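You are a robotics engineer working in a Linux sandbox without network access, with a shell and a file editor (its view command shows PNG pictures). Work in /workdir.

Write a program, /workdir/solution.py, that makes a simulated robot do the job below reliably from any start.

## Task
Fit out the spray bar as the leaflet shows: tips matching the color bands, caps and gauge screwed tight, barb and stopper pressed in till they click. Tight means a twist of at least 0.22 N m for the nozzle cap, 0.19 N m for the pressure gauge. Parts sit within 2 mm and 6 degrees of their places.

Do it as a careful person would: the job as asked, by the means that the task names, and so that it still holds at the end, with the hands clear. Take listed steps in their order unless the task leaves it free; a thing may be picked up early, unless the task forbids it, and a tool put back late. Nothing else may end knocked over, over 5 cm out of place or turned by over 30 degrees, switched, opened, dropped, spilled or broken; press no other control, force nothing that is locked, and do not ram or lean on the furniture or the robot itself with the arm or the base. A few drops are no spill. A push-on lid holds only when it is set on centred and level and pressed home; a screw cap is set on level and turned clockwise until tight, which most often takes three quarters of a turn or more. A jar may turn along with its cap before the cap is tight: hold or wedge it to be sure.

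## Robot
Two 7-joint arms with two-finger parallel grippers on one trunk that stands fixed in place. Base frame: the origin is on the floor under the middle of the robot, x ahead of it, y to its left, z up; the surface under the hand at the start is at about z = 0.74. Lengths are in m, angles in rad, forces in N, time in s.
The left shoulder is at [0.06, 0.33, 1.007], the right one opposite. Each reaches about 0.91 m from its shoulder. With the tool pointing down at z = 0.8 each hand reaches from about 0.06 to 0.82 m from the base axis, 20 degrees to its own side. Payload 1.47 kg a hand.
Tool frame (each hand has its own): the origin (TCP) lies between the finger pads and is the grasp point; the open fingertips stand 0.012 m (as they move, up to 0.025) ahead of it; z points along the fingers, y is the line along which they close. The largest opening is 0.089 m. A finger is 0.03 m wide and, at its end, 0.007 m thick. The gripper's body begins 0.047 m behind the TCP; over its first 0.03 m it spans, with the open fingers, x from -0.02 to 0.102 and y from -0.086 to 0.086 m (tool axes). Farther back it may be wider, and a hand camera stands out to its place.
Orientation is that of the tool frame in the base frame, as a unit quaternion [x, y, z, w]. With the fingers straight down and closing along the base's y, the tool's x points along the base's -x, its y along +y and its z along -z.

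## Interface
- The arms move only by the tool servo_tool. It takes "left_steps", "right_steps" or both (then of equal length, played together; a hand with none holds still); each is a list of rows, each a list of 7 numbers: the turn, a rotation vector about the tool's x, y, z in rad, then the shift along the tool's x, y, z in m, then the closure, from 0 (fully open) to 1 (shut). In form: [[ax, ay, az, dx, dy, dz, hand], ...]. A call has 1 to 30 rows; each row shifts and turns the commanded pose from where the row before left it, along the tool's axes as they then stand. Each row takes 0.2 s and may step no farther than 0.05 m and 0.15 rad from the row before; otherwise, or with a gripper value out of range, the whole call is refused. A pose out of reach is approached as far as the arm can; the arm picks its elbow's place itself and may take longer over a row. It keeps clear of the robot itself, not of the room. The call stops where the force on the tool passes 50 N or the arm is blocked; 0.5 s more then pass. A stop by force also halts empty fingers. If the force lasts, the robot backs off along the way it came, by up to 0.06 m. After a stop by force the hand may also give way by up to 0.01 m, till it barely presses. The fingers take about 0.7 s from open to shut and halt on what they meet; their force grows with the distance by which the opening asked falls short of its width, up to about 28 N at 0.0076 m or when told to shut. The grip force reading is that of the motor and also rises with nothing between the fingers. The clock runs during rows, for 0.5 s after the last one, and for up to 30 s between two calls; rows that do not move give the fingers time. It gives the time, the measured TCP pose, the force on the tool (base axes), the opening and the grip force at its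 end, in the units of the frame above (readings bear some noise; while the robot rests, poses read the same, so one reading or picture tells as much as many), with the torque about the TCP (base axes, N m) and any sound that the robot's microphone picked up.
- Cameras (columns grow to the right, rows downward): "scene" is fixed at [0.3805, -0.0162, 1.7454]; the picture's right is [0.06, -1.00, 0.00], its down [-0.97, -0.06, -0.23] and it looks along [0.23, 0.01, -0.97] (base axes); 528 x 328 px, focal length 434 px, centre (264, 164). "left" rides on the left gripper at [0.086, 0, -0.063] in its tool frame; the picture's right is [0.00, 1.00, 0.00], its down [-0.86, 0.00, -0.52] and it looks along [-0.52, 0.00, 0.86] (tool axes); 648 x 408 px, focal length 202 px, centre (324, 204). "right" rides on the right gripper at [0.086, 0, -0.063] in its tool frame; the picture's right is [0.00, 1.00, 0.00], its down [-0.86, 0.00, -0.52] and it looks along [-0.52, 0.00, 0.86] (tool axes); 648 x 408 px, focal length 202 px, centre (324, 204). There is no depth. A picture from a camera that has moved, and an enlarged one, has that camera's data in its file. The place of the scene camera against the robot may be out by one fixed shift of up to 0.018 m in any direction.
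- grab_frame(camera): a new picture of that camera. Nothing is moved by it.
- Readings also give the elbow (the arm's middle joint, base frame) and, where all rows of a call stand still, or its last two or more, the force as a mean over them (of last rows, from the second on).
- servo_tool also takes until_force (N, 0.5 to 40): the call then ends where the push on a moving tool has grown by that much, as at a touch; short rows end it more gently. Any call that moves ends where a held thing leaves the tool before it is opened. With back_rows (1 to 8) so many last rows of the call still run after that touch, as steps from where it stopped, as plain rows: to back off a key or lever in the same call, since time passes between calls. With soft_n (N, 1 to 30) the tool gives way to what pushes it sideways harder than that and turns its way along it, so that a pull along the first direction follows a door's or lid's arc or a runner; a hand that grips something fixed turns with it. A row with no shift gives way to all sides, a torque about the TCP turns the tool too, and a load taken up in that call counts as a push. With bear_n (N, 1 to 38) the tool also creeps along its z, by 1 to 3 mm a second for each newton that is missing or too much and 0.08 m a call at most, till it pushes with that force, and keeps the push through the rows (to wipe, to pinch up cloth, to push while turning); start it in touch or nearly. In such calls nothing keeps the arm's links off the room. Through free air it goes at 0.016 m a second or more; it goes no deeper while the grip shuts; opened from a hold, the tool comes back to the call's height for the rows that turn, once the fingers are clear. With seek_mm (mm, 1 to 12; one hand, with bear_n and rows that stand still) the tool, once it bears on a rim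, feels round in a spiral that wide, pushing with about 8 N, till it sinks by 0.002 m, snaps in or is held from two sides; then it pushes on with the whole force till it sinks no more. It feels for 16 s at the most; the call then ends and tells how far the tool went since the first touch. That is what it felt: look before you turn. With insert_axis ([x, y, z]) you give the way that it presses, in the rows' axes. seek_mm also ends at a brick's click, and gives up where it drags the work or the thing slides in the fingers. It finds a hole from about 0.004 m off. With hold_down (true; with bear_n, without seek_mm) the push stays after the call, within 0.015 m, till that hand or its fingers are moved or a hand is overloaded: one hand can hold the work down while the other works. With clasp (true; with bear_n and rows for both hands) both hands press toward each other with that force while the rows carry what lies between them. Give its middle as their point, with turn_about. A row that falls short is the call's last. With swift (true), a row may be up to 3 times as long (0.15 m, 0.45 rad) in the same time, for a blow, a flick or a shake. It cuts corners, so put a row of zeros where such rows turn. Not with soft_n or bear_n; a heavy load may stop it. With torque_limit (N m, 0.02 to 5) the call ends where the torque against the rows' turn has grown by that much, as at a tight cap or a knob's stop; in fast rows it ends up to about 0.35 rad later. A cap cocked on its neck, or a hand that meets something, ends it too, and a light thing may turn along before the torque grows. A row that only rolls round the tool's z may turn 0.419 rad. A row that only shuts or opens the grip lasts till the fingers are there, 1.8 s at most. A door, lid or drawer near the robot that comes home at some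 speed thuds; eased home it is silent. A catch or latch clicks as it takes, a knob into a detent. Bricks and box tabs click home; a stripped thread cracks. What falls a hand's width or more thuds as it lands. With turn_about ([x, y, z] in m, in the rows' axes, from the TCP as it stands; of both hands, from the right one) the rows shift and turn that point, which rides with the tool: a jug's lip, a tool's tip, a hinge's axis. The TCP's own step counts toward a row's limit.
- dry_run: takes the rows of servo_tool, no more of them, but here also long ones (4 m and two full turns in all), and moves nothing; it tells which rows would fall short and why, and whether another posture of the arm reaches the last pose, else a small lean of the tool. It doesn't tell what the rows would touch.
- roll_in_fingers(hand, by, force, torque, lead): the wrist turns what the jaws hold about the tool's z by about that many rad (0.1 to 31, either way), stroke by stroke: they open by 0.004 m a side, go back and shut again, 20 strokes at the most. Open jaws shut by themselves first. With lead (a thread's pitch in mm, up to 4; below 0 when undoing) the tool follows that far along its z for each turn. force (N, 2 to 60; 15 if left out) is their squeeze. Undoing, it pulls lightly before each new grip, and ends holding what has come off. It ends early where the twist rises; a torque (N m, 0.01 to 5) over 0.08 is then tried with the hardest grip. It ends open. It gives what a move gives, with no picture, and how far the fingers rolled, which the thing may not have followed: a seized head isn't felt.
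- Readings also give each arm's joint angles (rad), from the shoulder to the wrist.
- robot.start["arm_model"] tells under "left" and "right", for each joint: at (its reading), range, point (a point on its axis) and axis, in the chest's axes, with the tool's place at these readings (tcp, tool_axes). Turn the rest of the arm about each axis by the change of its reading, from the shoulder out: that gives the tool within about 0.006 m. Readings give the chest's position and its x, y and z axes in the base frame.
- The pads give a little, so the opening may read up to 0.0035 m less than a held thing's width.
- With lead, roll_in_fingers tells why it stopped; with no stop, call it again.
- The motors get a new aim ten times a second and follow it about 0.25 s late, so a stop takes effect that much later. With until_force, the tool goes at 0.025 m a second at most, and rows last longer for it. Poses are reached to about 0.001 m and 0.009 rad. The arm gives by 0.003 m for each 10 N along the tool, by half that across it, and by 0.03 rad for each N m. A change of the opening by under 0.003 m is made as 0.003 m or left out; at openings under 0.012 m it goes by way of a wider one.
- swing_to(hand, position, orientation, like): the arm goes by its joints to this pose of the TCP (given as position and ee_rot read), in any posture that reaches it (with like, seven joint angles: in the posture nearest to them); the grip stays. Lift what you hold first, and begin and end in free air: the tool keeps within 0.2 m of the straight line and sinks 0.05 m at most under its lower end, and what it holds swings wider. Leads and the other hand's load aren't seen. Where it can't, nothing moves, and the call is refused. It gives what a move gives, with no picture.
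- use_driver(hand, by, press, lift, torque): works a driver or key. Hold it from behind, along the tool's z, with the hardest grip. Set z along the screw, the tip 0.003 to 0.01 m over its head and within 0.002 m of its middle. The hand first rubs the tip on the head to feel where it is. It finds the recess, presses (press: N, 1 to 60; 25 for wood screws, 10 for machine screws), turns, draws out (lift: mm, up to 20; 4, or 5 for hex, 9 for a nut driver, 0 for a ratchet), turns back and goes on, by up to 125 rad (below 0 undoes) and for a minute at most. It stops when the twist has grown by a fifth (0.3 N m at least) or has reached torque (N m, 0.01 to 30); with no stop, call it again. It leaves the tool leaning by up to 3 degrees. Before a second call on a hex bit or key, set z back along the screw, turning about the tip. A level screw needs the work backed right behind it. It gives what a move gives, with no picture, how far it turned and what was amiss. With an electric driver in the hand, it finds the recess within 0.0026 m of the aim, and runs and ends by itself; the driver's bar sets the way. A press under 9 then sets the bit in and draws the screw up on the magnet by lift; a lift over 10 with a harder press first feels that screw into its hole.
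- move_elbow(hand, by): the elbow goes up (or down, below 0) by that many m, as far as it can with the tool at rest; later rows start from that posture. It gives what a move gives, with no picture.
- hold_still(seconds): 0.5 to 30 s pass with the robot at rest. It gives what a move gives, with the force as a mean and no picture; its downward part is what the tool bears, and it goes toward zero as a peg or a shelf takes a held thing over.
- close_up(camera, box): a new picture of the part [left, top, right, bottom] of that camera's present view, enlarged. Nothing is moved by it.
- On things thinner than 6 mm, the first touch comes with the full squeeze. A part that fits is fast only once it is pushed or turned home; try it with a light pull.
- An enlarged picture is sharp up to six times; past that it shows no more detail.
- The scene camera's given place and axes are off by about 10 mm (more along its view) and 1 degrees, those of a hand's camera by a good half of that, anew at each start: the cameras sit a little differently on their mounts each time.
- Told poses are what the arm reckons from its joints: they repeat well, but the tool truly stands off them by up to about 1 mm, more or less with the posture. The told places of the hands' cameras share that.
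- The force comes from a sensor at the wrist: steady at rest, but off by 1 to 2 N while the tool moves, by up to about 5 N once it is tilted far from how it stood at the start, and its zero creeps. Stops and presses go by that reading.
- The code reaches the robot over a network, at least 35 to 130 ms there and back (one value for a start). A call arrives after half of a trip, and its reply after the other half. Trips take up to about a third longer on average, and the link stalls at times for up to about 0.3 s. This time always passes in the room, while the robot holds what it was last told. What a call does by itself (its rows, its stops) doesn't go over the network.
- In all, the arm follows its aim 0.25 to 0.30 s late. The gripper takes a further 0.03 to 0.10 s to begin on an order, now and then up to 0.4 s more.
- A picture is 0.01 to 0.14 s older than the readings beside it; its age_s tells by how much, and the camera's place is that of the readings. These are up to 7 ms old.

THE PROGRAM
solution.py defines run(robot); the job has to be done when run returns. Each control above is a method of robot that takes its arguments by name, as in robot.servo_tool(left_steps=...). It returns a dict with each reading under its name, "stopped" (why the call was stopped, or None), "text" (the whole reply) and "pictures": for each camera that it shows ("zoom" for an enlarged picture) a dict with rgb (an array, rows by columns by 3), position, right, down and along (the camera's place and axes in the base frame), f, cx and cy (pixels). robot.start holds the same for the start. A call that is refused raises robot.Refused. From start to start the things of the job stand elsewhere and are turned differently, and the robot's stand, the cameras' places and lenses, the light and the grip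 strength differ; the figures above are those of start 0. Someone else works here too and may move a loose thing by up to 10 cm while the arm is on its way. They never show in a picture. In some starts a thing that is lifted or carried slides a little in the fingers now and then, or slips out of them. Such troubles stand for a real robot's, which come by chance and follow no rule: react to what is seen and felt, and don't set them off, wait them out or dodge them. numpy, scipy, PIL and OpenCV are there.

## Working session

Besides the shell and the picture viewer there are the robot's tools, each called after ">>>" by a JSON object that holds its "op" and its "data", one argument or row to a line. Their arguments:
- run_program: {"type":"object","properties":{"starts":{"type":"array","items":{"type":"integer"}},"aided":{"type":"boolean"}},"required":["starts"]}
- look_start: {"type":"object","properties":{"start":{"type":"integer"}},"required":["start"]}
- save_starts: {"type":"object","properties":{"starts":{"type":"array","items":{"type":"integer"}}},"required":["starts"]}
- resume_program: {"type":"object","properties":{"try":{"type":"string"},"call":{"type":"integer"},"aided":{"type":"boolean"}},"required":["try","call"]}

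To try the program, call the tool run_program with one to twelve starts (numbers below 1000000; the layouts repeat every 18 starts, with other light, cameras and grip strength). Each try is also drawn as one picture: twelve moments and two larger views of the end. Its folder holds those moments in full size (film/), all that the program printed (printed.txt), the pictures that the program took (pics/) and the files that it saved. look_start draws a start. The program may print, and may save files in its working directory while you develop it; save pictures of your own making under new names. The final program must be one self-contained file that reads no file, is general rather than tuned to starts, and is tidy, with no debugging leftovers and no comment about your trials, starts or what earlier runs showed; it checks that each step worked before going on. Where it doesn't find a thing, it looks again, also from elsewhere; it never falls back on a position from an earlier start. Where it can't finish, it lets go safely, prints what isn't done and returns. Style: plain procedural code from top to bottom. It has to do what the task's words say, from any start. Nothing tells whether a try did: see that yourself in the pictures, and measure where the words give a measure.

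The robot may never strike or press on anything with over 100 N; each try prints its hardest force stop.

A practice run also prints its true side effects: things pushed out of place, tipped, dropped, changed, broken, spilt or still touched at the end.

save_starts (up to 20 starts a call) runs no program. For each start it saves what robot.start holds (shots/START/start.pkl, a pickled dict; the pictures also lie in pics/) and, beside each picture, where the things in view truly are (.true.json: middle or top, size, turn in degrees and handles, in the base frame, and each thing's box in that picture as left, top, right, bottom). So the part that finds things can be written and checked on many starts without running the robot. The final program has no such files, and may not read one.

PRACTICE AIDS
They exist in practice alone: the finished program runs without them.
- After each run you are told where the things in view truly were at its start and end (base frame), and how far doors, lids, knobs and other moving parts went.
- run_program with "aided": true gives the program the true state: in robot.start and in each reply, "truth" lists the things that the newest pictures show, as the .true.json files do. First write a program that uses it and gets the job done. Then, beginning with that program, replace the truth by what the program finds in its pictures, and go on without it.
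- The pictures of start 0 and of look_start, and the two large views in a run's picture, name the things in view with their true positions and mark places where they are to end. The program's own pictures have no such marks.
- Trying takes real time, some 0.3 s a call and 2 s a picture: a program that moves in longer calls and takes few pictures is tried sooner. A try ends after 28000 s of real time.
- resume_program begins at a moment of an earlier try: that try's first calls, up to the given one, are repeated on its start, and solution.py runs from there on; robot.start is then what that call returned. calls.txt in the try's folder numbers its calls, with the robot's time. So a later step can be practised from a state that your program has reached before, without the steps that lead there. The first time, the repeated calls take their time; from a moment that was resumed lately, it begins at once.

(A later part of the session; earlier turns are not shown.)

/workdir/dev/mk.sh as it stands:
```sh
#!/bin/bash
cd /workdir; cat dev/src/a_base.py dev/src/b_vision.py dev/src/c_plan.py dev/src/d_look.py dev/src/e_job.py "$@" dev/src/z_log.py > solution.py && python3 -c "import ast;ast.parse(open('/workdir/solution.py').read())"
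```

```bash
cd /workdir; cat dev/src/b_vision.py
```

```text
# ---------------------------------------------------------------- shapes and colours

RING = np.array([level(turn) for turn in np.linspace(0, 2 * np.pi, 36, endpoint=False)])


def drum(bottom, top, radius, top_radius=None):
    """Corner points of a round piece; sizes in mm."""
    return np.r_[RING * radius + UP * bottom, RING * (top_radius or radius) + UP * top] * MM


def block(xs, ys, zs):
    """Corner points of a box; limits in mm."""
    return np.array([(x, y, z) for x in xs for y in ys for z in zs]) * MM


# Limits on (log red/green, log blue/green, log brightness), each taken against the table's:
# three weights, the least sum, and the sum's margin in a plain case.
COLOURS = {
    "yellow": [(0, -1, 0, 0.21, 0.35), (-1, -1, 0, 0.09, 0.15), (1, 0, 0, -0.12, 0.15)],
    "wood": [(0, -1, 0, 0.3, 0.25), (1, 0, 0, 0.12, 0.12)],
    "orange": [(1, 0.3, 0, 0.33, 0.2), (0, -1, 0, 0.27, 0.2), (1, 1, 0, -0.12, 0.15)],
    "red": [(1, 0, 0, 0.45, 0.45), (0, 1, 0, -0.33, 0.12), (1, -2, 0, 0.3, 0.3)],
    "green": [(-1, -1, 0, 0.45, 0.45), (-1, 0, 0, 0.1, 0.2)],
    "blue": [(-1, 1, 0, 0.28, 0.28), (0, 1, 0, 0.1, 0.15)],
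    "purple": [(1, 1, 0, 0.4, 0.4), (0, 1, 0, 0.15, 0.15), (1, 0, 0, 0.1, 0.15)],
    "black": [(0.7, -0.7, -1, 0.28, 0.25), (1, 0, 0, -0.04, 0.06), (-1, 0, 0, -0.4, 0.1), (0, 1, 0, -0.35, 0.1)],
    "metal": [(1, -1, 0.3, 0.08, 0.25)],
    "paper": [(0, 0.4, 1, 0.05, 0.2), (0, 1, 0, -0.45, 0.1), (1, -1, 0, 0.12, 0.08)],
    "white": [(1.2, -1.2, 1, 0.28, 0.3), (0, 1, 0, -0.5, 0.1), (1, -1, 0, 0.08, 0.08), (-1, 0, 0, -0.45, 0.1)],
}

# Per kind: its colour, the pieces in that colour, its other pieces, and the tilts at which it rests,
# the usual one first.  Heights count from the end that goes in first.
TIP = [drum(0, 4, 9.2), drum(4, 18, 6.5), drum(18, 20, 6.5, 4.5)]
KINDS = {
    "strainer": ("yellow", [drum(23.8, 26.5, 9.15), drum(0, 2.45, 4.6, 6.15)], [drum(2.45, 23.8, 6.15)], (0, 83, 180)),
    "gasket": ("orange", [drum(0, 4, 9.15)], [], (0, 36)),
    "green tip": ("green", TIP, [], (0, 101, 180)),
    "yellow tip": ("yellow", TIP, [], (0, 101, 180)),
    "blue tip": ("blue", TIP, [], (0, 101, 180)),
    "red tip": ("red", TIP, [], (0, 101, 180)),
    "cap": ("black", [drum(0, 17, 16.6)], [], (0, 180, 90)),
    "gauge": ("white", [drum(43, 44.5, 24.3), drum(21.5, 22, 24)], [drum(22.5, 44, 24.9), drum(12, 22.5, 7.9), drum(0, 12, 5.8)], (0, 90, 50, 180)),
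    "barb": ("white", [drum(0.4, 34, 7.9), drum(14, 26, 13)] + [drum(low, low + 8, 9.2, 7.6) for low in (34, 42, 50)], [], (97, 0)),
    "stopper": ("purple", [drum(0, 12.5, 5.9), drum(12.5, 26.5, 11.8), drum(26.5, 28, 11.8, 10.3)], [], (90, 65, 0, 180)),
    "peg rack": ("wood", [block((-16, 16), (-97.5, 97.5), (0, 6))], [], (0,)),
    "strainer rack": ("wood", [block((-16.5, 16.5), (-100, 100), (0, 12))], [], (0,)),
    "fitting rack": ("wood", [block((-20, 20), (-82.5, 82.5), (0, 15))], [], (0,)),
    "nozzle": ("bore", [drum(-1, -1, 9.55)], [], ()),
    "inlet": ("bore", [drum(-1.2, -1.2, 8.2)], [], ()),
    "gauge port": ("bore", [drum(-1.2, -1.2, 6.85)], [], ()),
    "flush port": ("bore", [drum(-1.2, -1.2, 6.2)], [], ()),
}
HOLES = {"gasket": drum(0, 4, 4.7)}
LOOSE, RACKS = tuple(KINDS)[:10], tuple(KINDS)[10:13]
PEG_PLACES = (-0.075, -0.025, 0.025, 0.075)
PEG = [drum(6, 15, 7), drum(15, 19, 4)]
BANDS = ("green", "yellow", "blue", "red")

# The bar's ports: kind, place along the bar and height of the rim over the table, in mm.
PORTS = [("inlet", 220, 61), ("gauge port", 150, 61), ("nozzle", 75, 80), ("nozzle", 0, 80), ("nozzle", -75, 80),
         ("nozzle", -150, 80), ("flush port", -215, 61)]
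STANDS = (-112.5, 112.5)
BAR = ([block((-13, 13), (-246, 246), (13, 33)), block((-9, 9), (-246, 246), (33, 39))]
       + [block((-44, 44), (y - 11, y + 11), (0, 9)) for y in STANDS]
       + [block((-19, 19), (y - 9, y + 9), (9, 49)) for y in STANDS]
       + [drum(9, 13, 6) + np.array([x, y, 0]) * MM for x in (-32, 32) for y in STANDS]
       + [block((-17, 17), (y - 17, y + 17), (9, 43)) for _, y, _ in PORTS]
       + [drum(43, rim, 13.3) + np.array([0, y, 0]) * MM for _, y, rim in PORTS])


def placed(thing, pieces):
    return [thing["foot"] + piece @ thing["axes"].T for piece in pieces]


def solid(thing):
    return placed(thing, KINDS[thing["kind"]][1] + KINDS[thing["kind"]][2])


def radius_of(kind):
    return max(piece[:, 0].max() for piece in KINDS[kind][1] + KINDS[kind][2])


def middle(thing):
    points = np.concatenate(solid(thing))
    heights = (points - thing["foot"]) @ thing["axes"][:, 2]
    return thing["foot"] + thing["axes"][:, 2] * (heights.min() + heights.max()) / 2


def resting(kind, tilt, heading, floor):
    """A thing of that kind over the origin, tilted toward the heading and touching the floor."""
    thing = {"kind": kind, "foot": np.zeros(3), "axes": Rotation.from_euler("yz", [tilt, heading]).as_matrix()}
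    thing["foot"] = UP * (floor - np.concatenate(solid(thing))[:, 2].min())
    return thing


def gripper_pieces(gap):
    """The gripper's boxes in the tool frame; the two finger plates come first."""
    face, tip = gap / 2 / MM, fingertip(gap) / MM
    fingers = [((-15.5, 15.5), (0, 7), (-42, -0.5)), ((-9, 9), (7, 12.5), (-42, -6)), ((-16, 16), (0, 20), (-75, -40)),
               ((-8, 8), (15, 38), (-80, -48)), ((-8, 8), (15, min(58, 88 - face)), (-90, -60))]
    return ([block(xs, side * (face + np.array(ys)), tip + np.array(zs)) for xs, ys, zs in fingers for side in (-1, 1)]
            + [block((-20, 22), (-52, 52), (-77, -47)), block((-29, 29), (-52, 52), (-100, -77)),
               block((-38, 38), (-52, 52), (-160, -100)), block((-58, -33), (-16, 16), (-118, -83)),
               block((22, 112), (-16, 16), (-100, -57)), block((-50, 50), (-50, 50), (-300, -160))])


def chroma(rgb):
    logs = np.log(rgb + 6)
    return np.stack([logs[..., 0] - logs[..., 1], logs[..., 2] - logs[..., 1]], -1)


def tones(view):
    """Hue and brightness of each pixel against the table's."""
    if "tones" not in view:
        glare = (view["rgb"][..., :2].min(2) > 252) * np.clip((240 - view["rgb"][..., 2]) / 20, 0, 1)
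        rgb = cv2.GaussianBlur(view["rgb"] + glare[..., None] * np.float32([64, 64, 0]), (0, 0), 0.6)
        hue, light = chroma(rgb), np.log(rgb + 6).mean(2)
        table = arms[view["hand"]]["table"]
        for width in (0.12, 0.06):
            bare = (np.abs(hue - table).max(2) < width) & (light > 3.7)
            table = np.median(hue[bare], 0) if bare.mean() > 0.03 else table
        usual = np.median(light[bare]) if bare.any() else np.median(light)
        bare = (bare & (np.abs(light - usual) < 0.35)).astype(np.float32)
        lit, share = (cv2.blur(cv2.blur(image, (91, 91)), (91, 91)) for image in (bare * (light - usual), bare))
        view["tones"] = np.dstack([hue - table, light - usual - lit / (share + 0.05)]).astype(np.float32)
    return view["tones"]


def likeness(view, colour):
    """How well each pixel matches a colour: about 1 where it does, below 0 where it doesn't."""
    if colour not in view:
        limits = np.array(COLOURS[colour], np.float32)
        view[colour] = ((tones(view) @ limits[:, :3].T - limits[:, 3]) / limits[:, 4]).min(2)
    return view[colour]


def contrast(view, colour):
    """An image in which things of that colour stand out with true edges."""
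    if (colour,) not in view:
        view[colour,] = tones(view) @ np.float32(COLOURS[colour][0][:3]) / COLOURS[colour][0][4]
    return view[colour,]


def covered(view, pieces):
    """The pixels that these pieces take up."""
    mask = np.zeros(view["rgb"].shape[:2], np.uint8)
    for piece in pieces:
        if ((piece - view["eye"]) @ view["axes"][:, 2]).min() > 0.01:
            cv2.fillConvexPoly(mask, cv2.convexHull(project(view, piece).astype(np.int32)), 1)
    return mask > 0


def own_fingers(view):
    if "fingers" not in view:
        place, axes = view["tool"]
        mask = covered(view, placed({"foot": place, "axes": axes}, gripper_pieces(view["opening"])[:10]))
        view["fingers"] = cv2.dilate(mask.astype(np.uint8), np.ones((7, 7), np.uint8)) > 0
    return view["fingers"]


def pixels_per_mm(view, point):
    return view["f"] * MM / ((point - view["eye"]) @ view["axes"][:, 2])


# ---------------------------------------------------------------- fitting shapes to pictures

def outline(view, pieces, plain=()):
    """Points on the outline of some convex pieces, and the outline's normals in the picture.

    The plain pieces have no outline of their own; they only hide what lies behind them.
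    """
    hulls, points, normals, owners = [], [], [], []
    for number, piece in enumerate(list(pieces) + list(plain)):
        corners = cv2.convexHull(project(view, piece).astype(np.float32), returnPoints=False)[:, 0]
        loop = piece[np.r_[corners, corners[0]]]
        flat = project(view, loop)
        sides = np.diff(flat, axis=0)
        facing = unit(np.column_stack([sides[:, 1], -sides[:, 0]]) + 1e-12)
        way = np.r_[0, np.cumsum(np.linalg.norm(sides, axis=1))]
        stops = np.arange(0.5, way[-1], max(1.0, way[-1] / 150, pixels_per_mm(view, piece[0])))
        hulls.append((facing, (facing * flat[:-1]).sum(1), np.linalg.norm(piece.mean(0) - view["eye"])))
        points.append(np.column_stack([np.interp(stops, way, column) for column in loop.T]))
        normals.append(facing[np.searchsorted(way, stops) - 1])
        owners.append(np.full(len(stops), number))
    points, normals, owners = np.concatenate(points), np.concatenate(normals), np.concatenate(owners)
    beside, depths = project(view, points) + normals, np.array([hull[2] for hull in hulls])[owners]
    free = (owners < len(pieces)) & in_picture(view, beside, 3) & (sample(own_fingers(view), beside) == 0)
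    for number, (facing, limits, depth) in enumerate(hulls):
        if number < len(pieces):
            free &= (owners == number) | ((beside @ facing.T - limits).max(1) > 0)
        else:
            free &= (depths < depth) | (((beside - 4 * normals) @ facing.T - limits).max(1) > 0)
    return points[free], normals[free]


def on_its_side(thing):
    return abs(thing["axes"][2, 2]) < 0.75


def aspect(view, thing):
    """The colour by which a thing is told, the pieces that show in it, and those that only hide them.

    A cap on its head shows its dark hollow.  A gauge shows its dial or its back; on its side it shows
    its stem and the middle of its case, whose polished flanks mirror the table.
    """
    colour, (shown, plain) = KINDS[thing["kind"]][0], (placed(thing, pieces) for pieces in KINDS[thing["kind"]][1:3])
    if thing["kind"] == "cap" and thing["axes"][2, 2] < -0.9:
        return colour, placed(thing, [drum(0, 0, 14)]), []
    if thing["kind"] != "gauge":
        return colour, shown, plain
    if on_its_side(thing):
        return "metal", placed(thing, [drum(22.5, 44, 22.5)]) + plain[1:], []
    return colour, [min(shown, key=lambda face: np.linalg.norm(face.mean(0) - view["eye"]))], plain


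def outline_of(view, thing):
    """A thing's outline, with that of any hole through it."""
    points, normals = outline(view, *aspect(view, thing)[1:])
    rims = placed(thing, np.split(HOLES[thing["kind"]], 2)) if thing["kind"] in HOLES else []
    for rim, other in zip(rims, rims[::-1]):
        pixels, beyond = project(view, rim), project(view, other)
        shown = np.array([inside(pixel, beyond) > 0 for pixel in pixels]) & (sample(own_fingers(view), pixels) == 0)
        points, normals = np.r_[points, rim[shown]], np.r_[normals, unit(pixels.mean(0) - pixels[shown])]
    return points, normals


def passes_for_a_cap(view, cap):
    """Whether a lying cap has sharper edges than a shadow, and a standing one shows a hollow only when on its head."""
    if on_its_side(cap):
        points, normals = outline_of(view, cap)
        return np.median(find_edges(contrast(view, "black"), project(view, points), normals, 3.0)[1]) > 0.28
    top = cap["foot"] + UP * max(0, 17 * MM * cap["axes"][2, 2])
    light = sample(tones(view)[..., 2], project(view, top + RING[:, None] * np.linspace(9.5, 14.5, 11)[:, None] * MM))
    return (np.median(np.ptp(light, axis=1)) > 0.35) == (cap["axes"][2, 2] < 0)


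def fit(view, thing, freedom, reaches):
    """Move a thing till its outline lies on the picture's edges, and note from 0 to 1 how well it does.

    Each row of freedom is a shift and a turn by which the thing may well be off; reaches are in mm.
    """
    colour = aspect(view, thing)[0]
    image, thing, freedom = contrast(view, colour), dict(thing), np.array(freedom)
    total, stiff = np.zeros(len(freedom)), 3 * np.eye(len(freedom))
    on_its_mesh = thing["kind"] == "strainer" and on_its_side(thing)
    for reach in reaches:
        pivot = np.concatenate(aspect(view, thing)[1]).mean(0)
        scale = pixels_per_mm(view, pivot)
        edges = outline(view, solid(thing)) if on_its_mesh else outline_of(view, thing)
        rows, misses = edge_equations(view, image, *edges, pivot, max(1.5, reach * scale), 0.05)
        step = robust_step(rows @ freedom.T, misses, stiff, -stiff @ total, max(0.5, reach * scale / 5))
        total += step
        move = step @ freedom
        turn = Rotation.from_rotvec(move[3:]).as_matrix()
        thing.update(foot=pivot + move[:3] + turn @ (thing["foot"] - pivot), axes=turn @ thing["axes"])
    points, normals = outline_of(view, thing)
    if len(points) < 12:
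        return dict(thing, match=0.0)
    pixels = project(view, points)
    misses, steepness = find_edges(image, pixels, normals, max(2.0, 1.5 * scale))
    filled = sample(likeness(view, colour), pixels - max(1.5, scale) * normals) > 0
    return dict(thing, match=float(np.mean(filled * (steepness > 0.06) / (1 + (misses / max(1.0, 0.7 * scale)) ** 2))))


def shift(way, size):
    return np.r_[np.array(way) * size, 0, 0, 0]


def twist(way, size):
    return np.r_[0, 0, 0, np.array(way) * size]


ON_A_FLOOR = [shift((1, 0, 0), 0.02), shift((0, 1, 0), 0.02), twist(UP, 0.7)]


def pegs():
    return [{"foot": rack["foot"] + rack["axes"][:, 1] * along, "axes": rack["axes"]}
            for rack in world["racks"] if rack["kind"] == "peg rack" for along in PEG_PLACES]


def floor_at(place):
    """Height of the table or rack under a place."""
    for rack in world["racks"]:
        size = KINDS[rack["kind"]][1][0].max(0)
        if (np.abs((place - rack["foot"]) @ rack["axes"])[:2] < size[:2]).all():
            return TABLE + size[2]
    return TABLE


def ways_to_rest(view, kind, pixel, heading):
    """The poses in which a thing of that kind could show at this pixel, the usual ones first."""
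    spot = on_plane(view, pixel, TABLE + 0.012)
    floor = TABLE if kind in RACKS else floor_at(spot)
    if kind == "gasket":
        peg = min(pegs(), key=lambda peg: across(peg["foot"], spot), default=None)
        away = across(peg["foot"], spot) if peg else 1.0
        poses = [(0, 0, TABLE + 0.015)] * (away < 0.007) + [(0, 0, floor)] * (away > 0.0135)
        if 0.007 <= away < 0.0165:
            poses.append((36 * DEG, np.arctan2(*(spot - peg["foot"])[1::-1]), floor))
        groups = [poses]
    elif kind in RACKS:
        groups = [[(0, heading + np.pi / 2, floor)]]
    else:
        turns = 2 if kind == "barb" else 8
        groups = [[(tilt * DEG, heading + 2 * np.pi * turn / turns, floor) for turn in range(turns if tilt % 180 else 1)]
                  for tilt in KINDS[kind][3]]
    for group in groups:
        things = [resting(kind, *pose) for pose in group]
        for thing in things:
            thing["foot"] = thing["foot"] + spot * (1, 1, 0)
            centre = aspect(view, thing)[1][0].mean(0) if KINDS[kind][2] else middle(thing)
            thing["foot"] = thing["foot"] + on_plane(view, pixel, centre[2]) - centre
        yield things


def blobs(view, mask, least, most):
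    """Middle pixel and heading of the long side for each patch whose area, in square mm, is in range."""
    count, labels, stats, centres = cv2.connectedComponentsWithStats(mask.astype(np.uint8))
    for label in range(1, count):
        spot = on_plane(view, centres[label], TABLE)
        area = stats[label, cv2.CC_STAT_AREA] / pixels_per_mm(view, spot) ** 2
        if least < area < most and 0.27 < spot[0] < 0.98 and abs(spot[1]) < 0.62:
            ground = on_plane(view, np.argwhere(labels == label)[::3, ::-1], TABLE)[:, :2]
            long_side = np.linalg.eigh(np.cov(ground.T))[1][:, 1]
            yield centres[label] + 0.5, np.arctan2(long_side[1], long_side[0])


def cores(view, mask, radius):
    """What stays of a mask's patches, their holes filled, when that many mm are pared off."""
    filled = np.zeros(mask.shape, np.uint8)
    cv2.drawContours(filled, cv2.findContours(mask.astype(np.uint8), cv2.RETR_EXTERNAL, cv2.CHAIN_APPROX_SIMPLE)[0], -1, 1, -1)
    scale = pixels_per_mm(view, on_plane(view, np.array(mask.shape[::-1]) / 2, TABLE))
    return cv2.distanceTransform(filled, cv2.DIST_L2, 5) > radius * scale


def find(view, kind, hidden):
    """The poses in which things of a kind would explain what the view shows outside the hidden pixels."""
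    colour, pieces = KINDS[kind][:2]
    mask = (likeness(view, colour) > 0) & ~hidden
    if kind in RACKS:
        spots = list(blobs(view, cores(view, mask, 3), 3000, 10000))
    else:
        pare = {"cap": 11, "gauge": 8, "barb": 3, "gasket": 0, "strainer": 1}.get(kind, 2)
        spots = list(blobs(view, cores(view, mask, pare), 15, 2500 if colour in ("white", "black") else 900))
    if kind == "cap" and view["eye"][2] < TABLE + 0.27:
        spots += blobs(view, cores(view, mask, 7), 15, 400)
    if kind == "gasket":
        spots += blobs(view, cores(view, mask, 6), 5, 100)
    if kind == "gauge":
        spots += blobs(view, cores(view, (likeness(view, "metal") > 0.4) & ~hidden, 8), 100, 1500)
    found = []
    for pixel, heading in spots:
        for rank, things in enumerate(ways_to_rest(view, kind, pixel, heading)):
            tries = [fit(view, thing, ON_A_FLOOR, (7, 4, 2, 1.2)) for thing in things]
            tries = [thing for thing in tries if thing["match"] > 0.3 and (kind != "cap" or passes_for_a_cap(view, thing))]
            for thing in sorted(tries, key=lambda thing: -thing["match"])[:2]:
                if in_picture(view, project(view, np.concatenate(placed(thing, pieces))), 2).all():
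                    sight = unit(view["eye"] - thing["foot"])[2] * pixels_per_mm(view, thing["foot"]) ** 0.25
                    found.append(dict(thing, rank=rank, worth=thing["match"] * sight, view=view, pixel=pixel))
            if any(thing["match"] > 0.8 for thing in tries):
                break
    return found


def inside(point, points):
    """How far a point lies inside the hull of some points in the plane."""
    return cv2.pointPolygonTest(cv2.convexHull(points.astype(np.float32)), (point[0], point[1]), True)


def overlap(thing, other):
    """Whether a thing's middle lies on or right beside another thing, seen from above."""
    return inside(middle(thing), np.concatenate(solid(other))[:, :2]) > -0.65 * radius_of(thing["kind"])


def best_of(things):
    """The things whose place on the table and in the picture no better seen one takes, each with those that it beat."""
    kept = []
    for thing in sorted(things, key=lambda thing: -thing["worth"]):
        view, pixel = thing.pop("view"), thing.pop("pixel")
        better = [other for other in kept if overlap(thing, other) or inside(pixel, project(view, np.concatenate(solid(other)))) > 0]
        if better:
            better[0]["rivals"].append(thing)
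        else:
            kept.append(dict(thing, rivals=[]))
    return kept


# ---------------------------------------------------------------- what stands on the table

GRID = np.stack(np.meshgrid(np.arange(0.3, 1.0, 0.002), np.arange(-0.62, 0.62, 0.002), [0.0], indexing="ij"), -1)[:, :, 0]


def from_above(view, image, height):
    """An image laid out on the grid, and the cells that the view holds."""
    pixels = project(view, GRID + UP * height)
    return sample(image, pixels), in_picture(view, pixels, 2)


def leaflet_pixels(view):
    """The pixels of any wide sheet of paper."""
    paper = cv2.morphologyEx((likeness(view, "paper") > 0).astype(np.uint8), cv2.MORPH_CLOSE, np.ones((5, 5), np.uint8))
    mask = np.zeros(paper.shape, np.uint8)
    for contour in cv2.findContours(paper, cv2.RETR_EXTERNAL, cv2.CHAIN_APPROX_SIMPLE)[0]:
        ground = on_plane(view, contour[:, 0], TABLE)
        if cv2.contourArea(ground[:, :2].astype(np.float32)) > 0.006 and ground[:, 0].mean() > 0.75 > 1.3 * abs(ground[:, 1].mean()):
            cv2.fillConvexPoly(mask, cv2.convexHull(contour), 1)
    return mask > 0


def find_leaflet(views):
    """Slabs that step back and up over the leaning leaflet."""
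    hides, shows = np.zeros((2,) + GRID.shape[:2], bool)
    for view in views:
        paper, seen = from_above(view, leaflet_pixels(view).astype(np.float32), TABLE)
        hides |= seen & (paper > 0.5)
        shows |= seen & (paper < 0.5) & (from_above(view, np.abs(tones(view)[..., :2]).max(2), TABLE)[0] < 0.07)
    cells = GRID[cv2.morphologyEx((hides & ~shows).astype(np.uint8), cv2.MORPH_OPEN, np.ones((3, 3), np.uint8)) > 0]
    if not len(cells):
        return []
    rim = cells[cv2.convexHull(cells[:, :2].astype(np.float32), returnPoints=False)[:, 0]]
    return [np.r_[rim + (0.014 * step, 0, TABLE + 0.045 * step), rim + (0.014 * step, 0, TABLE + 0.045 * (step + 1))]
            for step in range(7)]


def find_racks(views):
    """The wooden racks; the one for the gaskets has pegs where the other has dark holes."""
    racks = []
    for view in views:
        for rack in [rack for kind in RACKS for rack in find(view, kind, leaflet_pixels(view))]:
            spots = [drum(10, 10, 4) + np.array([0, along, 0]) for along in PEG_PLACES]
            top, holes = (np.median(tones(view)[covered(view, placed(rack, pieces)), 2]) for pieces in (KINDS[rack["kind"]][1], spots))
            holed = holes < top - 0.55
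            racks.append(rack if rack["kind"] == "fitting rack" else dict(rack, kind="strainer rack" if holed else "peg rack"))
    racks = best_of(racks)
    return [rack for number, rack in enumerate(racks) if rack["kind"] not in [other["kind"] for other in racks[:number]]]


def band_colours(views, bar):
    """How much of each band colour shows around the neck of each nozzle."""
    shares = np.zeros((4, len(BANDS)))
    for view in views:
        for row, (_, along, _) in enumerate(PORTS[2:6]):
            neck = covered(view, placed(bar, [drum(43, 55, 17) + np.array([0, along, 0]) * MM]))
            shares[row] += [(likeness(view, colour)[neck] > 0).sum() for colour in BANDS]
    return shares


def fit_bar(views, bar):
    """The bar shifted to where its bores show darkest within their rims, with that score."""
    shifts = np.array([(x, y, 0) for x in range(-18, 19, 2) for y in range(-8, 9, 2)]) * MM
    scores = np.zeros(len(shifts))
    for view in views:
        for kind, along, rim in PORTS:
            centre = bar["foot"] + (bar["axes"][:, 1] * along + UP * rim) * MM
            if in_picture(view, project(view, centre), 30):
                for sign, radius in ((1, 11.5), (-1, radius_of(kind) / MM - 2)):
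                    pixels = project(view, centre + shifts[:, None] + RING[::2] * radius * MM)
                    scores += sign * np.clip(sample(tones(view)[..., 2], pixels), -0.8, 0).mean(1)
    return dict(bar, foot=bar["foot"] + shifts[scores.argmax()], score=scores.max())


def find_stands(views):
    """The bar's middle and turn, by the red feet of its two stands; None if they don't show."""
    layers = [from_above(view, ((likeness(view, "red") > 0) & ~leaflet_pixels(view)).astype(np.float32), TABLE + 0.008)
              for view in views]
    red = sum(layer * seen for layer, seen in layers) / np.maximum(1, sum(seen for _, seen in layers))
    offsets = np.moveaxis(np.mgrid[-70:71, -70:71] * 2.0, 0, -1)
    tries = []
    for turn in np.arange(-90, 90, 3) * DEG:
        x, y = np.abs(offsets @ level(turn)[:2]), np.abs(np.abs(offsets @ level(turn + np.pi / 2)[:2]) - STANDS[1])
        feet, around = (20 < x) & (x < 44) & (y < 11), (20 < x) & (x < 52) & (y < 19)
        score = cv2.filter2D(red.astype(np.float32), -1, (1.5 * feet - 0.5 * around) / feet.sum(), borderType=cv2.BORDER_CONSTANT)
        tries.append((score.max(), turn, GRID[np.unravel_index(score.argmax(), score.shape)] + UP * TABLE))
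    score, turn, foot = max(tries, key=lambda entry: entry[0])
    return (foot, turn) if score > 0.2 else None


def find_ports(views, foot, turn):
    """The bar the right way round, and its ports with the colours of their bands; None if these don't show."""
    ends = [max((fit_bar(views, {"foot": foot, "axes": Rotation.from_euler("z", turn + half + off * DEG).as_matrix()})
                 for off in np.arange(-4, 4.1, 0.5)), key=lambda bar: bar["score"]) for half in (0, np.pi)]
    for bar in sorted(ends, key=lambda bar: -bar["score"]):
        shares = band_colours(views, bar)
        rows, colours = linear_sum_assignment(np.sqrt(shares), maximize=True)
        if shares[rows, colours].min() > 25:
            bands = [None, None] + [BANDS[colour] for colour in colours] + [None]
            return bar, [{"kind": kind, "band": band, "axes": bar["axes"], "holds": [], "turned": 0.0,
                          "foot": bar["foot"] + (bar["axes"][:, 1] * along + UP * rim) * MM}
                         for band, (kind, along, rim) in zip(bands, PORTS)]
    return None


def steps():
    """The kinds of part with their ports, in the leaflet's order."""
    inlet, gauge_port, *nozzles, flush_port = world["ports"]
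    return ([("strainer", port) for port in nozzles] + [("gasket", port) for port in nozzles]
            + [(port["band"] + " tip", port) for port in nozzles] + [("cap", port) for port in nozzles]
            + [("gauge", gauge_port), ("barb", inlet), ("stopper", flush_port)])


def is_fitted(kind, port):
    return any(part["kind"] == kind for part in port["holds"])


def missing(kind):
    """How many parts of that kind are still to be fitted."""
    return sum(1 for other, port in steps() if other == kind and not is_fitted(kind, port))


def fitted_pieces():
    """The bar with all that has been fitted to it."""
    return placed(world["bar"], BAR) + [piece for port in world["ports"] for part in port["holds"] for piece in solid(part)]


def out_of_sight(view):
    """The pixels in which no loose part can show."""
    if "hidden" not in view:
        paper = leaflet_pixels(view) & (covered(view, world["leaflet"]) if world["leaflet"] else True)
        hidden = own_fingers(view) | paper | covered(view, world["leaflet"][:1] + fitted_pieces())
        view["hidden"] = cv2.dilate(hidden.astype(np.uint8), np.ones((3, 3), np.uint8)) > 0
    return view["hidden"]


def in_plain_sight(view, part):
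    pixels = project(view, np.concatenate(solid(part)))
    return in_picture(view, pixels, 8).all() and sample(out_of_sight(view), pixels).mean() < 0.25


def find_parts(views):
    """The loose parts that some views show; each is judged by all the views that have it in plain sight."""
    nearby = [shift((1, 0, 0), 0.002), shift((0, 1, 0), 0.002), twist(UP, 0.05)]
    parts = []
    for view in views:
        wood = cv2.dilate(covered(view, [solid(rack)[0] for rack in world["racks"]]).astype(np.uint8), np.ones((5, 5), np.uint8)) > 0
        wood &= tones(view)[..., 1] < -0.25
        for kind in filter(missing, LOOSE):
            for part in find(view, kind, out_of_sight(view) | (wood & (KINDS[kind][0] in ("yellow", "white")))):
                matches = [fit(other, part, nearby, (2.5, 1.2))["match"] for other in views
                           if other is not view and in_plain_sight(other, part)]
                agreed = (part["match"] + sum(matches) + 0.2) / (len(matches) + 1.4) - 0.08 * part["rank"] ** 0.5
                if agreed > 0.33:
                    parts.append(dict(part, agreed=agreed, worth=agreed + 0.1 * part["worth"] + 6 * radius_of(kind)))
    return best_of(parts)
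```

```bash
cd /workdir; cat dev/src/c_plan.py dev/src/d_look.py
```

```text
# ---------------------------------------------------------------- choosing how to take and place a part

# Per kind, in mm: how deep its foot ends under the port's rim, and how far over its foot the fingers
# must stay to let it in.
SEATS = {"strainer": (33.3, 17), "gasket": (6.7, -1), "tip": (2.7, 5.5), "cap": (12.5, 1), "gauge": (10, 16),
         "barb": (14, 15), "stopper": (12.5, 7)}
# Per kind: the tilts at which it may be let go on the table, each with the tilt that it then takes.
RELEASES = {"strainer": ((0, 0), (83, 83), (110, 83)), "gasket": ((0, 0), (30, 0)),
            "tip": ((0, 0), (28, 0), (101, 101)), "cap": ((0, 0), (35, 0), (90, 90)),
            "gauge": ((0, 0), (50, 50), (90, 90)), "barb": ((0, 0), (97, 97)), "stopper": ((0, 0), (90, 90))}
SCREWED, PRESSED = ("cap", "gauge"), ("gasket", "barb", "stopper")
JAW_ROOM = 6 * MM
MARGINS = (0, 2, 4, 7)
HEADINGS = np.arange(-180, 180, 10) * DEG


def seat_of(kind):
    return np.array(SEATS[kind.split()[-1]]) * MM


def grips_for(kind):
    """The sound ways to hold a kind of part between the pads.

    Each has the tool's lean while the part is upright, the part's foot in the tool frame, the width
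    held, how well the pads cover it, and the height of the fingers' lowest corner over the foot.
    """
    known = world.setdefault("grips", {})
    if kind not in known:
        pieces = [(np.abs(piece[:, 0]).max(), piece[:, 2].min(), piece[:, 2].max())
                  for piece in KINDS[kind][1] + KINDS[kind][2]]
        grid = np.meshgrid(np.arange(-180, 180, 5) * DEG, np.arange(-28, 29, 2) * MM, np.arange(-45.5, 50) * MM)
        lean, ahead, lowest = (values.reshape(-1, 1) for values in grid)
        high = lowest + finger_drop(lean, fingertip(2 * radius_of(kind)))
        width, cover, tip = np.zeros((3, len(lean)))

        def depth(s, h, end):
            x, z = (s - ahead) * np.cos(lean) + (h - high) * np.sin(lean), (s - ahead) * np.sin(lean) - (h - high) * np.cos(lean)
            return np.minimum(0.015 - np.abs(x), np.minimum(end - 0.001 - z, z - end + 0.037))

        for radius, bottom, top in sorted(pieces, key=lambda piece: (piece[0], piece[2] - piece[1])):
            end = fingertip(2 * radius)
            section = np.meshgrid(np.linspace(-radius, radius, 7), (bottom, top))
            touched = (depth(section[0].ravel(), section[1].ravel(), end) > -1.5 * MM).any(1)
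            held = np.clip(depth(0, np.linspace(bottom, top, 7)[1:-1], end) / min(3 * MM, 0.3 * (top - bottom) + 1e-9), 0, 1).mean(1)
            touched |= held > 0
            width[touched], tip[touched] = 2 * radius, end
            cover[touched] = held[touched] * (top - bottom > 2.5 * MM)
        lean, ahead, high = lean[:, 0], ahead[:, 0], high[:, 0]
        foot = np.column_stack([-ahead * np.cos(lean) - high * np.sin(lean), 0 * lean, high * np.cos(lean) - ahead * np.sin(lean)])
        grips = {"lean": lean, "foot": foot, "width": width, "cover": cover, "tip": tip, "ahead": ahead,
                 "lowest": high - finger_drop(lean, tip)}
        known[kind] = {name: values[cover > 0.2] for name, values in grips.items()}
    return known[kind]


def finger_drop(lean, tip):
    """How far the fingers' lowest corner lies under the TCP."""
    return (tip - 0.5 * MM) * np.cos(lean) + 15.5 * MM * np.abs(np.sin(lean))


def skin(piece, spacing):
    """Points all over a box."""
    low, high = piece.min(0), piece.max(0)
    points = np.stack(np.meshgrid(*[np.linspace(a, b, int((b - a) / spacing) + 2) for a, b in zip(low, high)]), -1).reshape(-1, 3)
    return points[(np.isclose(points, low) | np.isclose(points, high)).any(1)]


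def gripper_points(width):
    """Points on the fingers, shut on that width and opened, and points on the rest of the hand."""
    known = world.setdefault("skins", {})
    if width not in known:
        opened = gripper_pieces(width + JAW_ROOM)
        known[width] = (np.concatenate([skin(piece, 0.004) for piece in opened[:4] + gripper_pieces(width)[:2]]),
                        np.concatenate([skin(piece, 0.012) for piece in opened[4:]]))
    return known[width]


def obstacles(without):
    """The pieces of all that stands on the table, but for one loose part or one port's neck."""
    things = [thing for thing in world["racks"] + world["parts"] if thing is not without]
    pieces = [piece for thing in things for piece in solid(thing)]
    pieces += [piece for peg in pegs() if without is None or across(peg["foot"], without["foot"]) > 3 * MM for piece in placed(peg, PEG)]
    fitted = [piece for piece in fitted_pieces()
              if without is None or "holds" not in without or across(piece.mean(0), without["foot"]) > 0.01 or piece[:, 2].max() < TABLE + 0.05]
    return pieces + fitted + world["leaflet"]


def height_maps(centre, pieces):
    """Heights around a place in cells of 1 mm, once for each of the margins."""
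    corner = centre[:2] - 0.35
    heights = np.full((700, 700), TABLE, np.float32)
    for piece in sorted(pieces, key=lambda piece: piece[:, 2].max()):
        cells = np.round((piece[:, 1::-1] - corner[::-1]) / MM).astype(np.int32)
        cv2.fillConvexPoly(heights, cv2.convexHull(cells), float(piece[:, 2].max()))
    discs = [cv2.getStructuringElement(cv2.MORPH_ELLIPSE, (2 * margin + 1,) * 2) for margin in MARGINS]
    return corner, [cv2.dilate(heights, disc) for disc in discs]


def room_under(maps, margin, points):
    """For each set of points, the least height by which they clear what is under them."""
    corner, layers = maps
    cells = np.clip(np.round((points[..., :2] - corner) / MM).astype(int), 0, 699)
    return (points[..., 2] - layers[margin][cells[..., 0], cells[..., 1]]).min(-1)


def stances(thing):
    """The headings from which a thing can be held, each with the difference from its upright lean."""
    axis = thing["axes"][:, 2]
    tilt, heading = np.arccos(np.clip(axis[2], -1, 1)), np.arctan2(axis[1], axis[0])
    if abs(axis[2]) > 0.995:
        return HEADINGS, np.full(len(HEADINGS), -tilt)
    return np.array([heading, heading + np.pi]), np.array([-tilt, tilt])


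def can_stand(thing, grips, floor):
    """Which grips leave the tool at a workable lean with the fingers over the floor."""
    good = np.zeros(len(grips["lean"]), bool)
    for offset in set(stances(thing)[1]):
        lean = wrap(grips["lean"] + offset)
        height = thing["foot"][2] - grips["foot"][:, 0] * np.sin(lean) + grips["foot"][:, 2] * np.cos(lean)
        good |= (lean > -38 * DEG) & (lean < 68 * DEG) & (height - finger_drop(lean, grips["tip"]) > floor + 0.3 * MM)
    return good


def pose_costs(places, headings, leans, width, maps):
    """For each hand, what speaks against gripping something that wide in each of these tool poses."""
    axes = np.array([tool_axes(heading, lean) for heading, lean in zip(headings, leans)])
    fingers, body = (places[:, None] + points @ axes.transpose(0, 2, 1) for points in gripper_points(width))
    tight = [room_under(maps, margin, fingers) < 0.2 * MM for margin in range(4)]
    cost = (np.select(tight, [1e3, 5.0, 2.0, 0.7], 0.0) + np.interp(room_under(maps, 3, body), (0.002, 0.003, 0.012), (3, 1.5, 0))
            + 1e3 * ((room_under(maps, 2, body) < 0.002) | (leans < -38 * DEG) | (leans > 68 * DEG)))
    costs = {}
    for hand in SIDE:
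        wrists = wrist_places(hand, places, axes)
        under_wrist = wrists[:, None] + np.r_[RING[::3] * 0.04 - UP * 0.05, [-UP * 0.065]]
        far_out = np.abs(wrists[:, 1]) > np.maximum(0.53, np.abs(places[:, 1]) + 0.05)
        askew = np.abs(wrap(headings - outward(hand, places.mean(0))))
        costs[hand] = (cost + np.interp(stretch(hand, places, axes), (0.22, 0.24, 0.33, 0.4, 0.6, 0.637, 0.638), (1e3, 3, 1.2, 0, 0, 1.5, 1e3))
                       + 1e3 * (far_out | (room_under(maps, 3, under_wrist) < 0.008))
                       + 0.5 * askew + 2.0 * np.maximum(leans, 0) * np.sin(np.minimum(askew, np.pi / 2)) ** 2 * (leans > 0.6))
        for place, heading, lean in arms[hand]["failed"]:
            costs[hand] += 2.0 * ((np.linalg.norm(places - place, axis=1) < 0.02)
                                  & (np.abs(wrap(headings - heading)) + np.abs(leans - lean) < 16 * DEG))
    return costs


def stance_costs(thing, grip, maps):
    """The tool poses that hold a thing with that grip, and their costs."""
    headings, offsets = stances(thing)
    leans = wrap(grip["lean"] + offsets)
    places = thing["foot"] - np.array([tool_axes(heading, lean) for heading, lean in zip(headings, leans)]) @ grip["foot"]
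    return list(zip(places, headings, leans)), pose_costs(places, headings, leans, grip["width"], maps)


def stroke_around(costs, best):
    """How many heading steps are free on either side of the best one, up to 60 degrees."""
    return [next(step for step in range(1, 8) if step == 7 or costs[(best + way * step) % len(costs)] > 5) - 1 for way in (1, -1)]


def plan_move(part, goal, port=None, hands=tuple(SIDE)):
    """The best hand, grip and tool poses to bring a part to a goal pose, or None."""
    kind = part["kind"]
    grips = grips_for(kind)
    depth, least = seat_of(kind)
    usable = can_stand(part, grips, floor_at(middle(part))) & can_stand(goal, grips, TABLE)
    base = 4 * (1 - grips["cover"]) + np.abs(grips["ahead"]) / 0.03
    if port:
        usable &= (grips["lowest"] >= least) & (grips["lean"] > -1 * DEG)
        base = base + np.abs(grips["lean"] - 32 * DEG) / (20 * DEG) + (grips["lowest"] - least) / 0.02 * (kind not in ("strainer", "gasket"))
        base = base + np.maximum(0, least + 0.003 - grips["lowest"]) / 0.003 * (kind == "strainer")
        base = base + np.maximum(0, grips["lean"] - 45 * DEG) / (6 * DEG) * (kind in SCREWED)
    else:
        base = base + np.abs(wrap(grips["lean"] + stances(part)[1][0])) / (90 * DEG)
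    here, there = height_maps(part["foot"], obstacles(part)), height_maps(goal["foot"], obstacles(port or part))
    best, tried = {"cost": 15.0}, set()
    for index in np.flatnonzero(usable)[np.argsort(base[usable])]:
        grip = {name: values[index] for name, values in grips.items()}
        alike = (grip["lean"], round(grip["ahead"] / (0.004 if grip["cover"] > 0.6 else 0.002)), round(grip["lowest"] / 0.003))
        if base[index] >= best["cost"] or len(tried) > 900:
            break
        if alike in tried:
            continue
        tried.add(alike)
        picks, pick_costs = stance_costs(part, grip, here)
        if min(pick_costs[hand].min() for hand in hands) + base[index] >= best["cost"]:
            continue
        sunk = 0 if not port else depth if kind in SCREWED else min(depth, grip["lowest"] - 0.001)
        puts, put_costs = stance_costs(dict(goal, foot=goal["foot"] - UP * sunk), grip, there)
        for hand in hands:
            pick, put = pick_costs[hand].argmin(), put_costs[hand].argmin()
            cost = base[index] + pick_costs[hand][pick] + put_costs[hand][put] + 0.5 * (hand != world["at work"])
            stroke = stroke_around(put_costs[hand], put) if port and kind in SCREWED else (6, 6)
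            cost += np.interp(sum(stroke), (3, 4, 10), (1e3, 2, 0))
            if cost < best["cost"]:
                best = {"cost": cost, "hand": hand, "grip": grip, "pick": picks[pick], "put": puts[put],
                        "stroke": (puts[put][1] + stroke[0] * 10 * DEG, puts[put][1] - stroke[1] * 10 * DEG)}
    return best if "hand" in best else None


def plan_fitting(part, port):
    return plan_move(part, {"kind": part["kind"], "foot": port["foot"], "axes": np.eye(3)}, port)


def free_spots():
    """Three places on the bare table that both hands reach easily, the best first."""
    corner, layers = height_maps(np.array([0.5, 0.0]), obstacles(None))
    room = cv2.distanceTransform((layers[0] < TABLE + MM).astype(np.uint8), cv2.DIST_L2, 5) * MM
    spots = []
    for spot in np.mgrid[0.44:0.63:0.01, -0.26:0.27:0.01].reshape(2, -1).T:
        row, column = ((spot - corner) / MM).astype(int)
        spots.append((min(room[row, column], 0.08) - 0.15 * across(spot, (0.53, 0)), spot))
    kept = []
    for _, spot in sorted(spots, key=lambda entry: -entry[0]):
        if len(kept) < 3 and all(across(spot, other) > 0.08 for other in kept):
            kept.append(spot)
    return kept


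def rests_at(spot, kind):
    """Poses in which a part can be let go on a spot of the table, each with the pose in which it comes to rest."""
    for tilts in RELEASES[kind.split()[-1]]:
        for heading in np.array([0, 35, -35, 180, 145, -145]) * DEG if tilts[0] else (0,):
            poses = [resting(kind, tilt * DEG, heading, TABLE) for tilt in tilts]
            yield [dict(pose, foot=pose["foot"] + np.r_[spot - middle(pose)[:2], 0]) for pose in poses]


def plan_relay(part, port):
    """The best move to a free spot from which the part can be brought to its port, or None."""
    plans = []
    for spot in free_spots():
        for release, rest in rests_at(spot, part["kind"]):
            first = plan_move(part, release)
            if first:
                second = plan_fitting(rest, port)
                further = 15 + 5 * (abs(rest["axes"][2, 2] - part["axes"][2, 2]) < 0.1)
                plans.append(dict(first, rest=rest, cost=first["cost"] + (second["cost"] if second else further)))
                if plans[-1]["cost"] < 4:
                    return plans[-1]
        if any(plan["cost"] < 8 for plan in plans):
            break
    return min(plans, key=lambda plan: plan["cost"], default=None)


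def plan_tamping(port, top):
    """The hand and the pose that put the edge of the shut fingertips on a port's middle, that high over its rim."""
    headings, leans = (values.ravel() for values in np.meshgrid(HEADINGS[9:28], np.arange(30, 61, 5) * DEG))
    edge = (-14.5 * MM, 0, fingertip(0) - MM)
    places = port["foot"] + UP * top - np.array([tool_axes(*turn) @ edge for turn in zip(headings, leans)])
    costs = pose_costs(places, headings, leans, 0.0, height_maps(port["foot"], obstacles(port)))
    for hand in SIDE:
        costs[hand] += (leans - 30 * DEG) / (20 * DEG) + (hand != world["at work"]) + 0.6 * np.abs(wrap(headings - aim(world["at work"])[1]))
    hand = min(SIDE, key=lambda hand: costs[hand].min())
    best = costs[hand].argmin()
    return hand, (places[best], headings[best], leans[best])


def plan_pinch(part):
    """For a crowded part: any hold across its middle by which it can be carried to a free spot, or None."""
    centre, points, floor = middle(part), np.concatenate(solid(part)), floor_at(middle(part))
    here, spot = height_maps(centre, obstacles(part)), np.r_[free_spots()[0], centre[2] + TABLE - floor]
    grid = np.meshgrid(np.arange(-30, 61, 5) * DEG, np.arange(-12, 13, 3) * MM, np.arange(2, 21, 3) * MM)
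    leans, sideways, back = (values.ravel() for values in grid)
    best = {"cost": 14.0}
    for heading in np.arange(-90, 91, 10) * DEG:
        spread = (points - centre) @ level(heading + np.pi / 2)
        width = round(np.ptp(spread), 3)
        tip = fingertip(width)
        pinched = centre + level(heading + np.pi / 2) * (spread.max() + spread.min()) / 2
        places = pinched - np.array([tool_axes(heading, lean) @ (x, 0, tip - z) for lean, x, z in zip(leans, sideways, back)])
        over = places[:, 2] - finger_drop(leans, tip) > floor + 0.5 * MM
        if not over.any():
            continue
        edge = np.minimum(0.015 - np.abs(sideways), back)[over]
        costs = pose_costs(places[over], np.full(over.sum(), heading), leans[over], width, here)
        for hand in SIDE:
            cost = costs[hand] + np.interp(edge, (0.002, 0.008), (4, 0)) + np.abs(leans[over]) + width / 0.04
            if cost.min() < best["cost"]:
                index = np.flatnonzero(over)[cost.argmin()]
                best = {"cost": cost.min(), "hand": hand, "pick": (places[index], heading, leans[index]),
                        "grip": {"width": width, "tip": tip, "loose": True}}
    if "hand" not in best:
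        return None
    turn = np.clip(wrap(2 * (outward(best["hand"], spot) - stances(part)[0][0])) / 2, -1.2, 1.2) * (len(stances(part)[0]) == 2)
    put = orbit((best["pick"][0] + spot - centre, *best["pick"][1:]), spot, turn)
    spin = Rotation.from_rotvec(UP * turn).as_matrix()
    return dict(best, put=put, rest=dict(part, foot=spot + spin @ (part["foot"] - centre), axes=spin @ part["axes"]))


# ---------------------------------------------------------------- looking around

SURVEYS = ((0, 0), (-0.06, 0.07), (0.04, -0.08))


def put_to_work(hand):
    """One hand works at a time; the other waits at its side of the table."""
    if world["at work"] != hand:
        park(OTHER[hand])
        world["at work"] = hand
    for lean in (31 * DEG, 40 * DEG, 22 * DEG):
        if arms[hand]["calibrated"]:
            return
        travel(hand, (np.array([0.5 + lean / 10, 0.42 * SIDE[hand], 1.02]), 0.0, lean))
        arms[hand]["calibrated"] = calibrate(hand)


def hand_for(spot, wish):
    """The hand to look at a spot with: the one wished for, unless the other is much better placed."""
    return min(SIDE, key=lambda hand: abs(across(spot, shoulder(hand)) - 0.56) + 2 * max(0, -SIDE[hand] * spot[1] - 0.17)
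               - 0.16 * (hand == wish))


def look_down(hand, spot, height, heading, zoom, shift=(0, 0)):
    """A picture of a spot of the table from that high over it, or over a place beside it."""
    put_to_work(hand)
    eye = np.r_[spot[:2] + shift, TABLE + height]
    leans = np.array([14, 22, 30, 7, 0]) * DEG + 0.6 * np.arctan(max(0, -level(heading)[:2] @ shift) / height)
    poses = [(eye - tool_axes(heading, lean) @ CAMERA_PLACE, heading, lean) for lean in leans]
    pose = min(poses, key=lambda pose: max(0.18, abs(stretch(hand, pose[0], tool_axes(*pose[1:])) - 0.45)))
    travel(hand, within_reach(hand, pose))
    return view_of(hand, np.r_[spot[:2], TABLE], zoom)


def survey(shift):
    """Pictures of the whole table; they also tell each camera the table's hue."""
    spots = {"left": [(0.46, 0.3), (0.74, 0.3)], "right": [(0.46, -0.3), (0.74, -0.3), (0.74, 0.0), (0.46, 0.0)]}
    views = []
    for hand in (world["at work"], OTHER[world["at work"]]):
        own = [look_down(hand, np.array(spot), 0.38, 0.0, 1.7, shift) for spot in spots[hand]]
        arms[hand]["table"] = np.median(np.concatenate([chroma(view["rgb"]).reshape(-1, 2) for view in own]), 0)
        views += own
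    return views


def take_in_the_table():
    """Find the leaflet, the racks, the bar and the loose parts."""
    for shift in SURVEYS:
        views = survey(shift)
        stands = find_stands(views)
        if stands:
            front = look_down(world["at work"], stands[0], 0.3, 0.0, 1.7, (-0.2, shift[1]))
            found = find_ports(views + [front], *stands)
            world.update(leaflet=find_leaflet(views), racks=[])
            world["racks"] = find_racks(views)
            if found:
                world["bar"], world["ports"] = found
                world["parts"] = find_parts(views + [front])
                if pegs():
                    return
    if "bar" not in world:
        raise Trouble("the bar and its colour bands were not found")


def look_again(shift, spot):
    """Find the racks and the loose parts anew, with one more view of a spot."""
    hand = hand_for(spot, world["at work"])
    views = [look_down(hand, spot, 0.27, outward(hand, spot), 1.7, shift)] + survey(shift)
    racks = find_racks(views)
    world["racks"] = racks + [rack for rack in world["racks"] if rack["kind"] not in [new["kind"] for new in racks]]
    world["parts"] = find_parts(views)


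def look_closely(hand, part):
    """Bring what is known of a part and its neighbours up to date, by two views from close by.

    A cap on its side looks the same either way round, so it keeps the way that it was thought to face.
    """
    spot = middle(part)
    aside = np.array([-0.05 * (spot[0] < world["bar"]["foot"][0]), 0.07 * SIDE[hand] * np.sign(0.3 - abs(spot[1]))])
    views = [look_down(hand, spot, 0.25, outward(hand, spot), 2.3, shift) for shift in (aside, (0, 0))]
    seen = [dict(new, close=across(middle(new), spot) < 0.1 and in_plain_sight(views[1], new) or overlap(new, part))
            for new in find_parts(views)]
    for new in seen:
        if all(cap["kind"] == "cap" and on_its_side(cap) for cap in (new, part)) and new["axes"][:, 2] @ part["axes"][:, 2] < 0:
            new.update(foot=2 * middle(new) - new["foot"], axes=new["axes"] * (-1, 1, -1))
    world["parts"] = seen + [old for old in world["parts"] if old is not part and not in_plain_sight(views[1], old)
                             and not any(overlap(old, new) for new in seen)]
    note("close", [(new["kind"], round(new["agreed"], 2)) for new in seen if across(middle(new), spot) < 0.015])
```

```bash
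cd /workdir; dev/mk.sh && rm -rf dev/src_045 && cp -r dev/src dev/src_045
```

```text
(no output)
```

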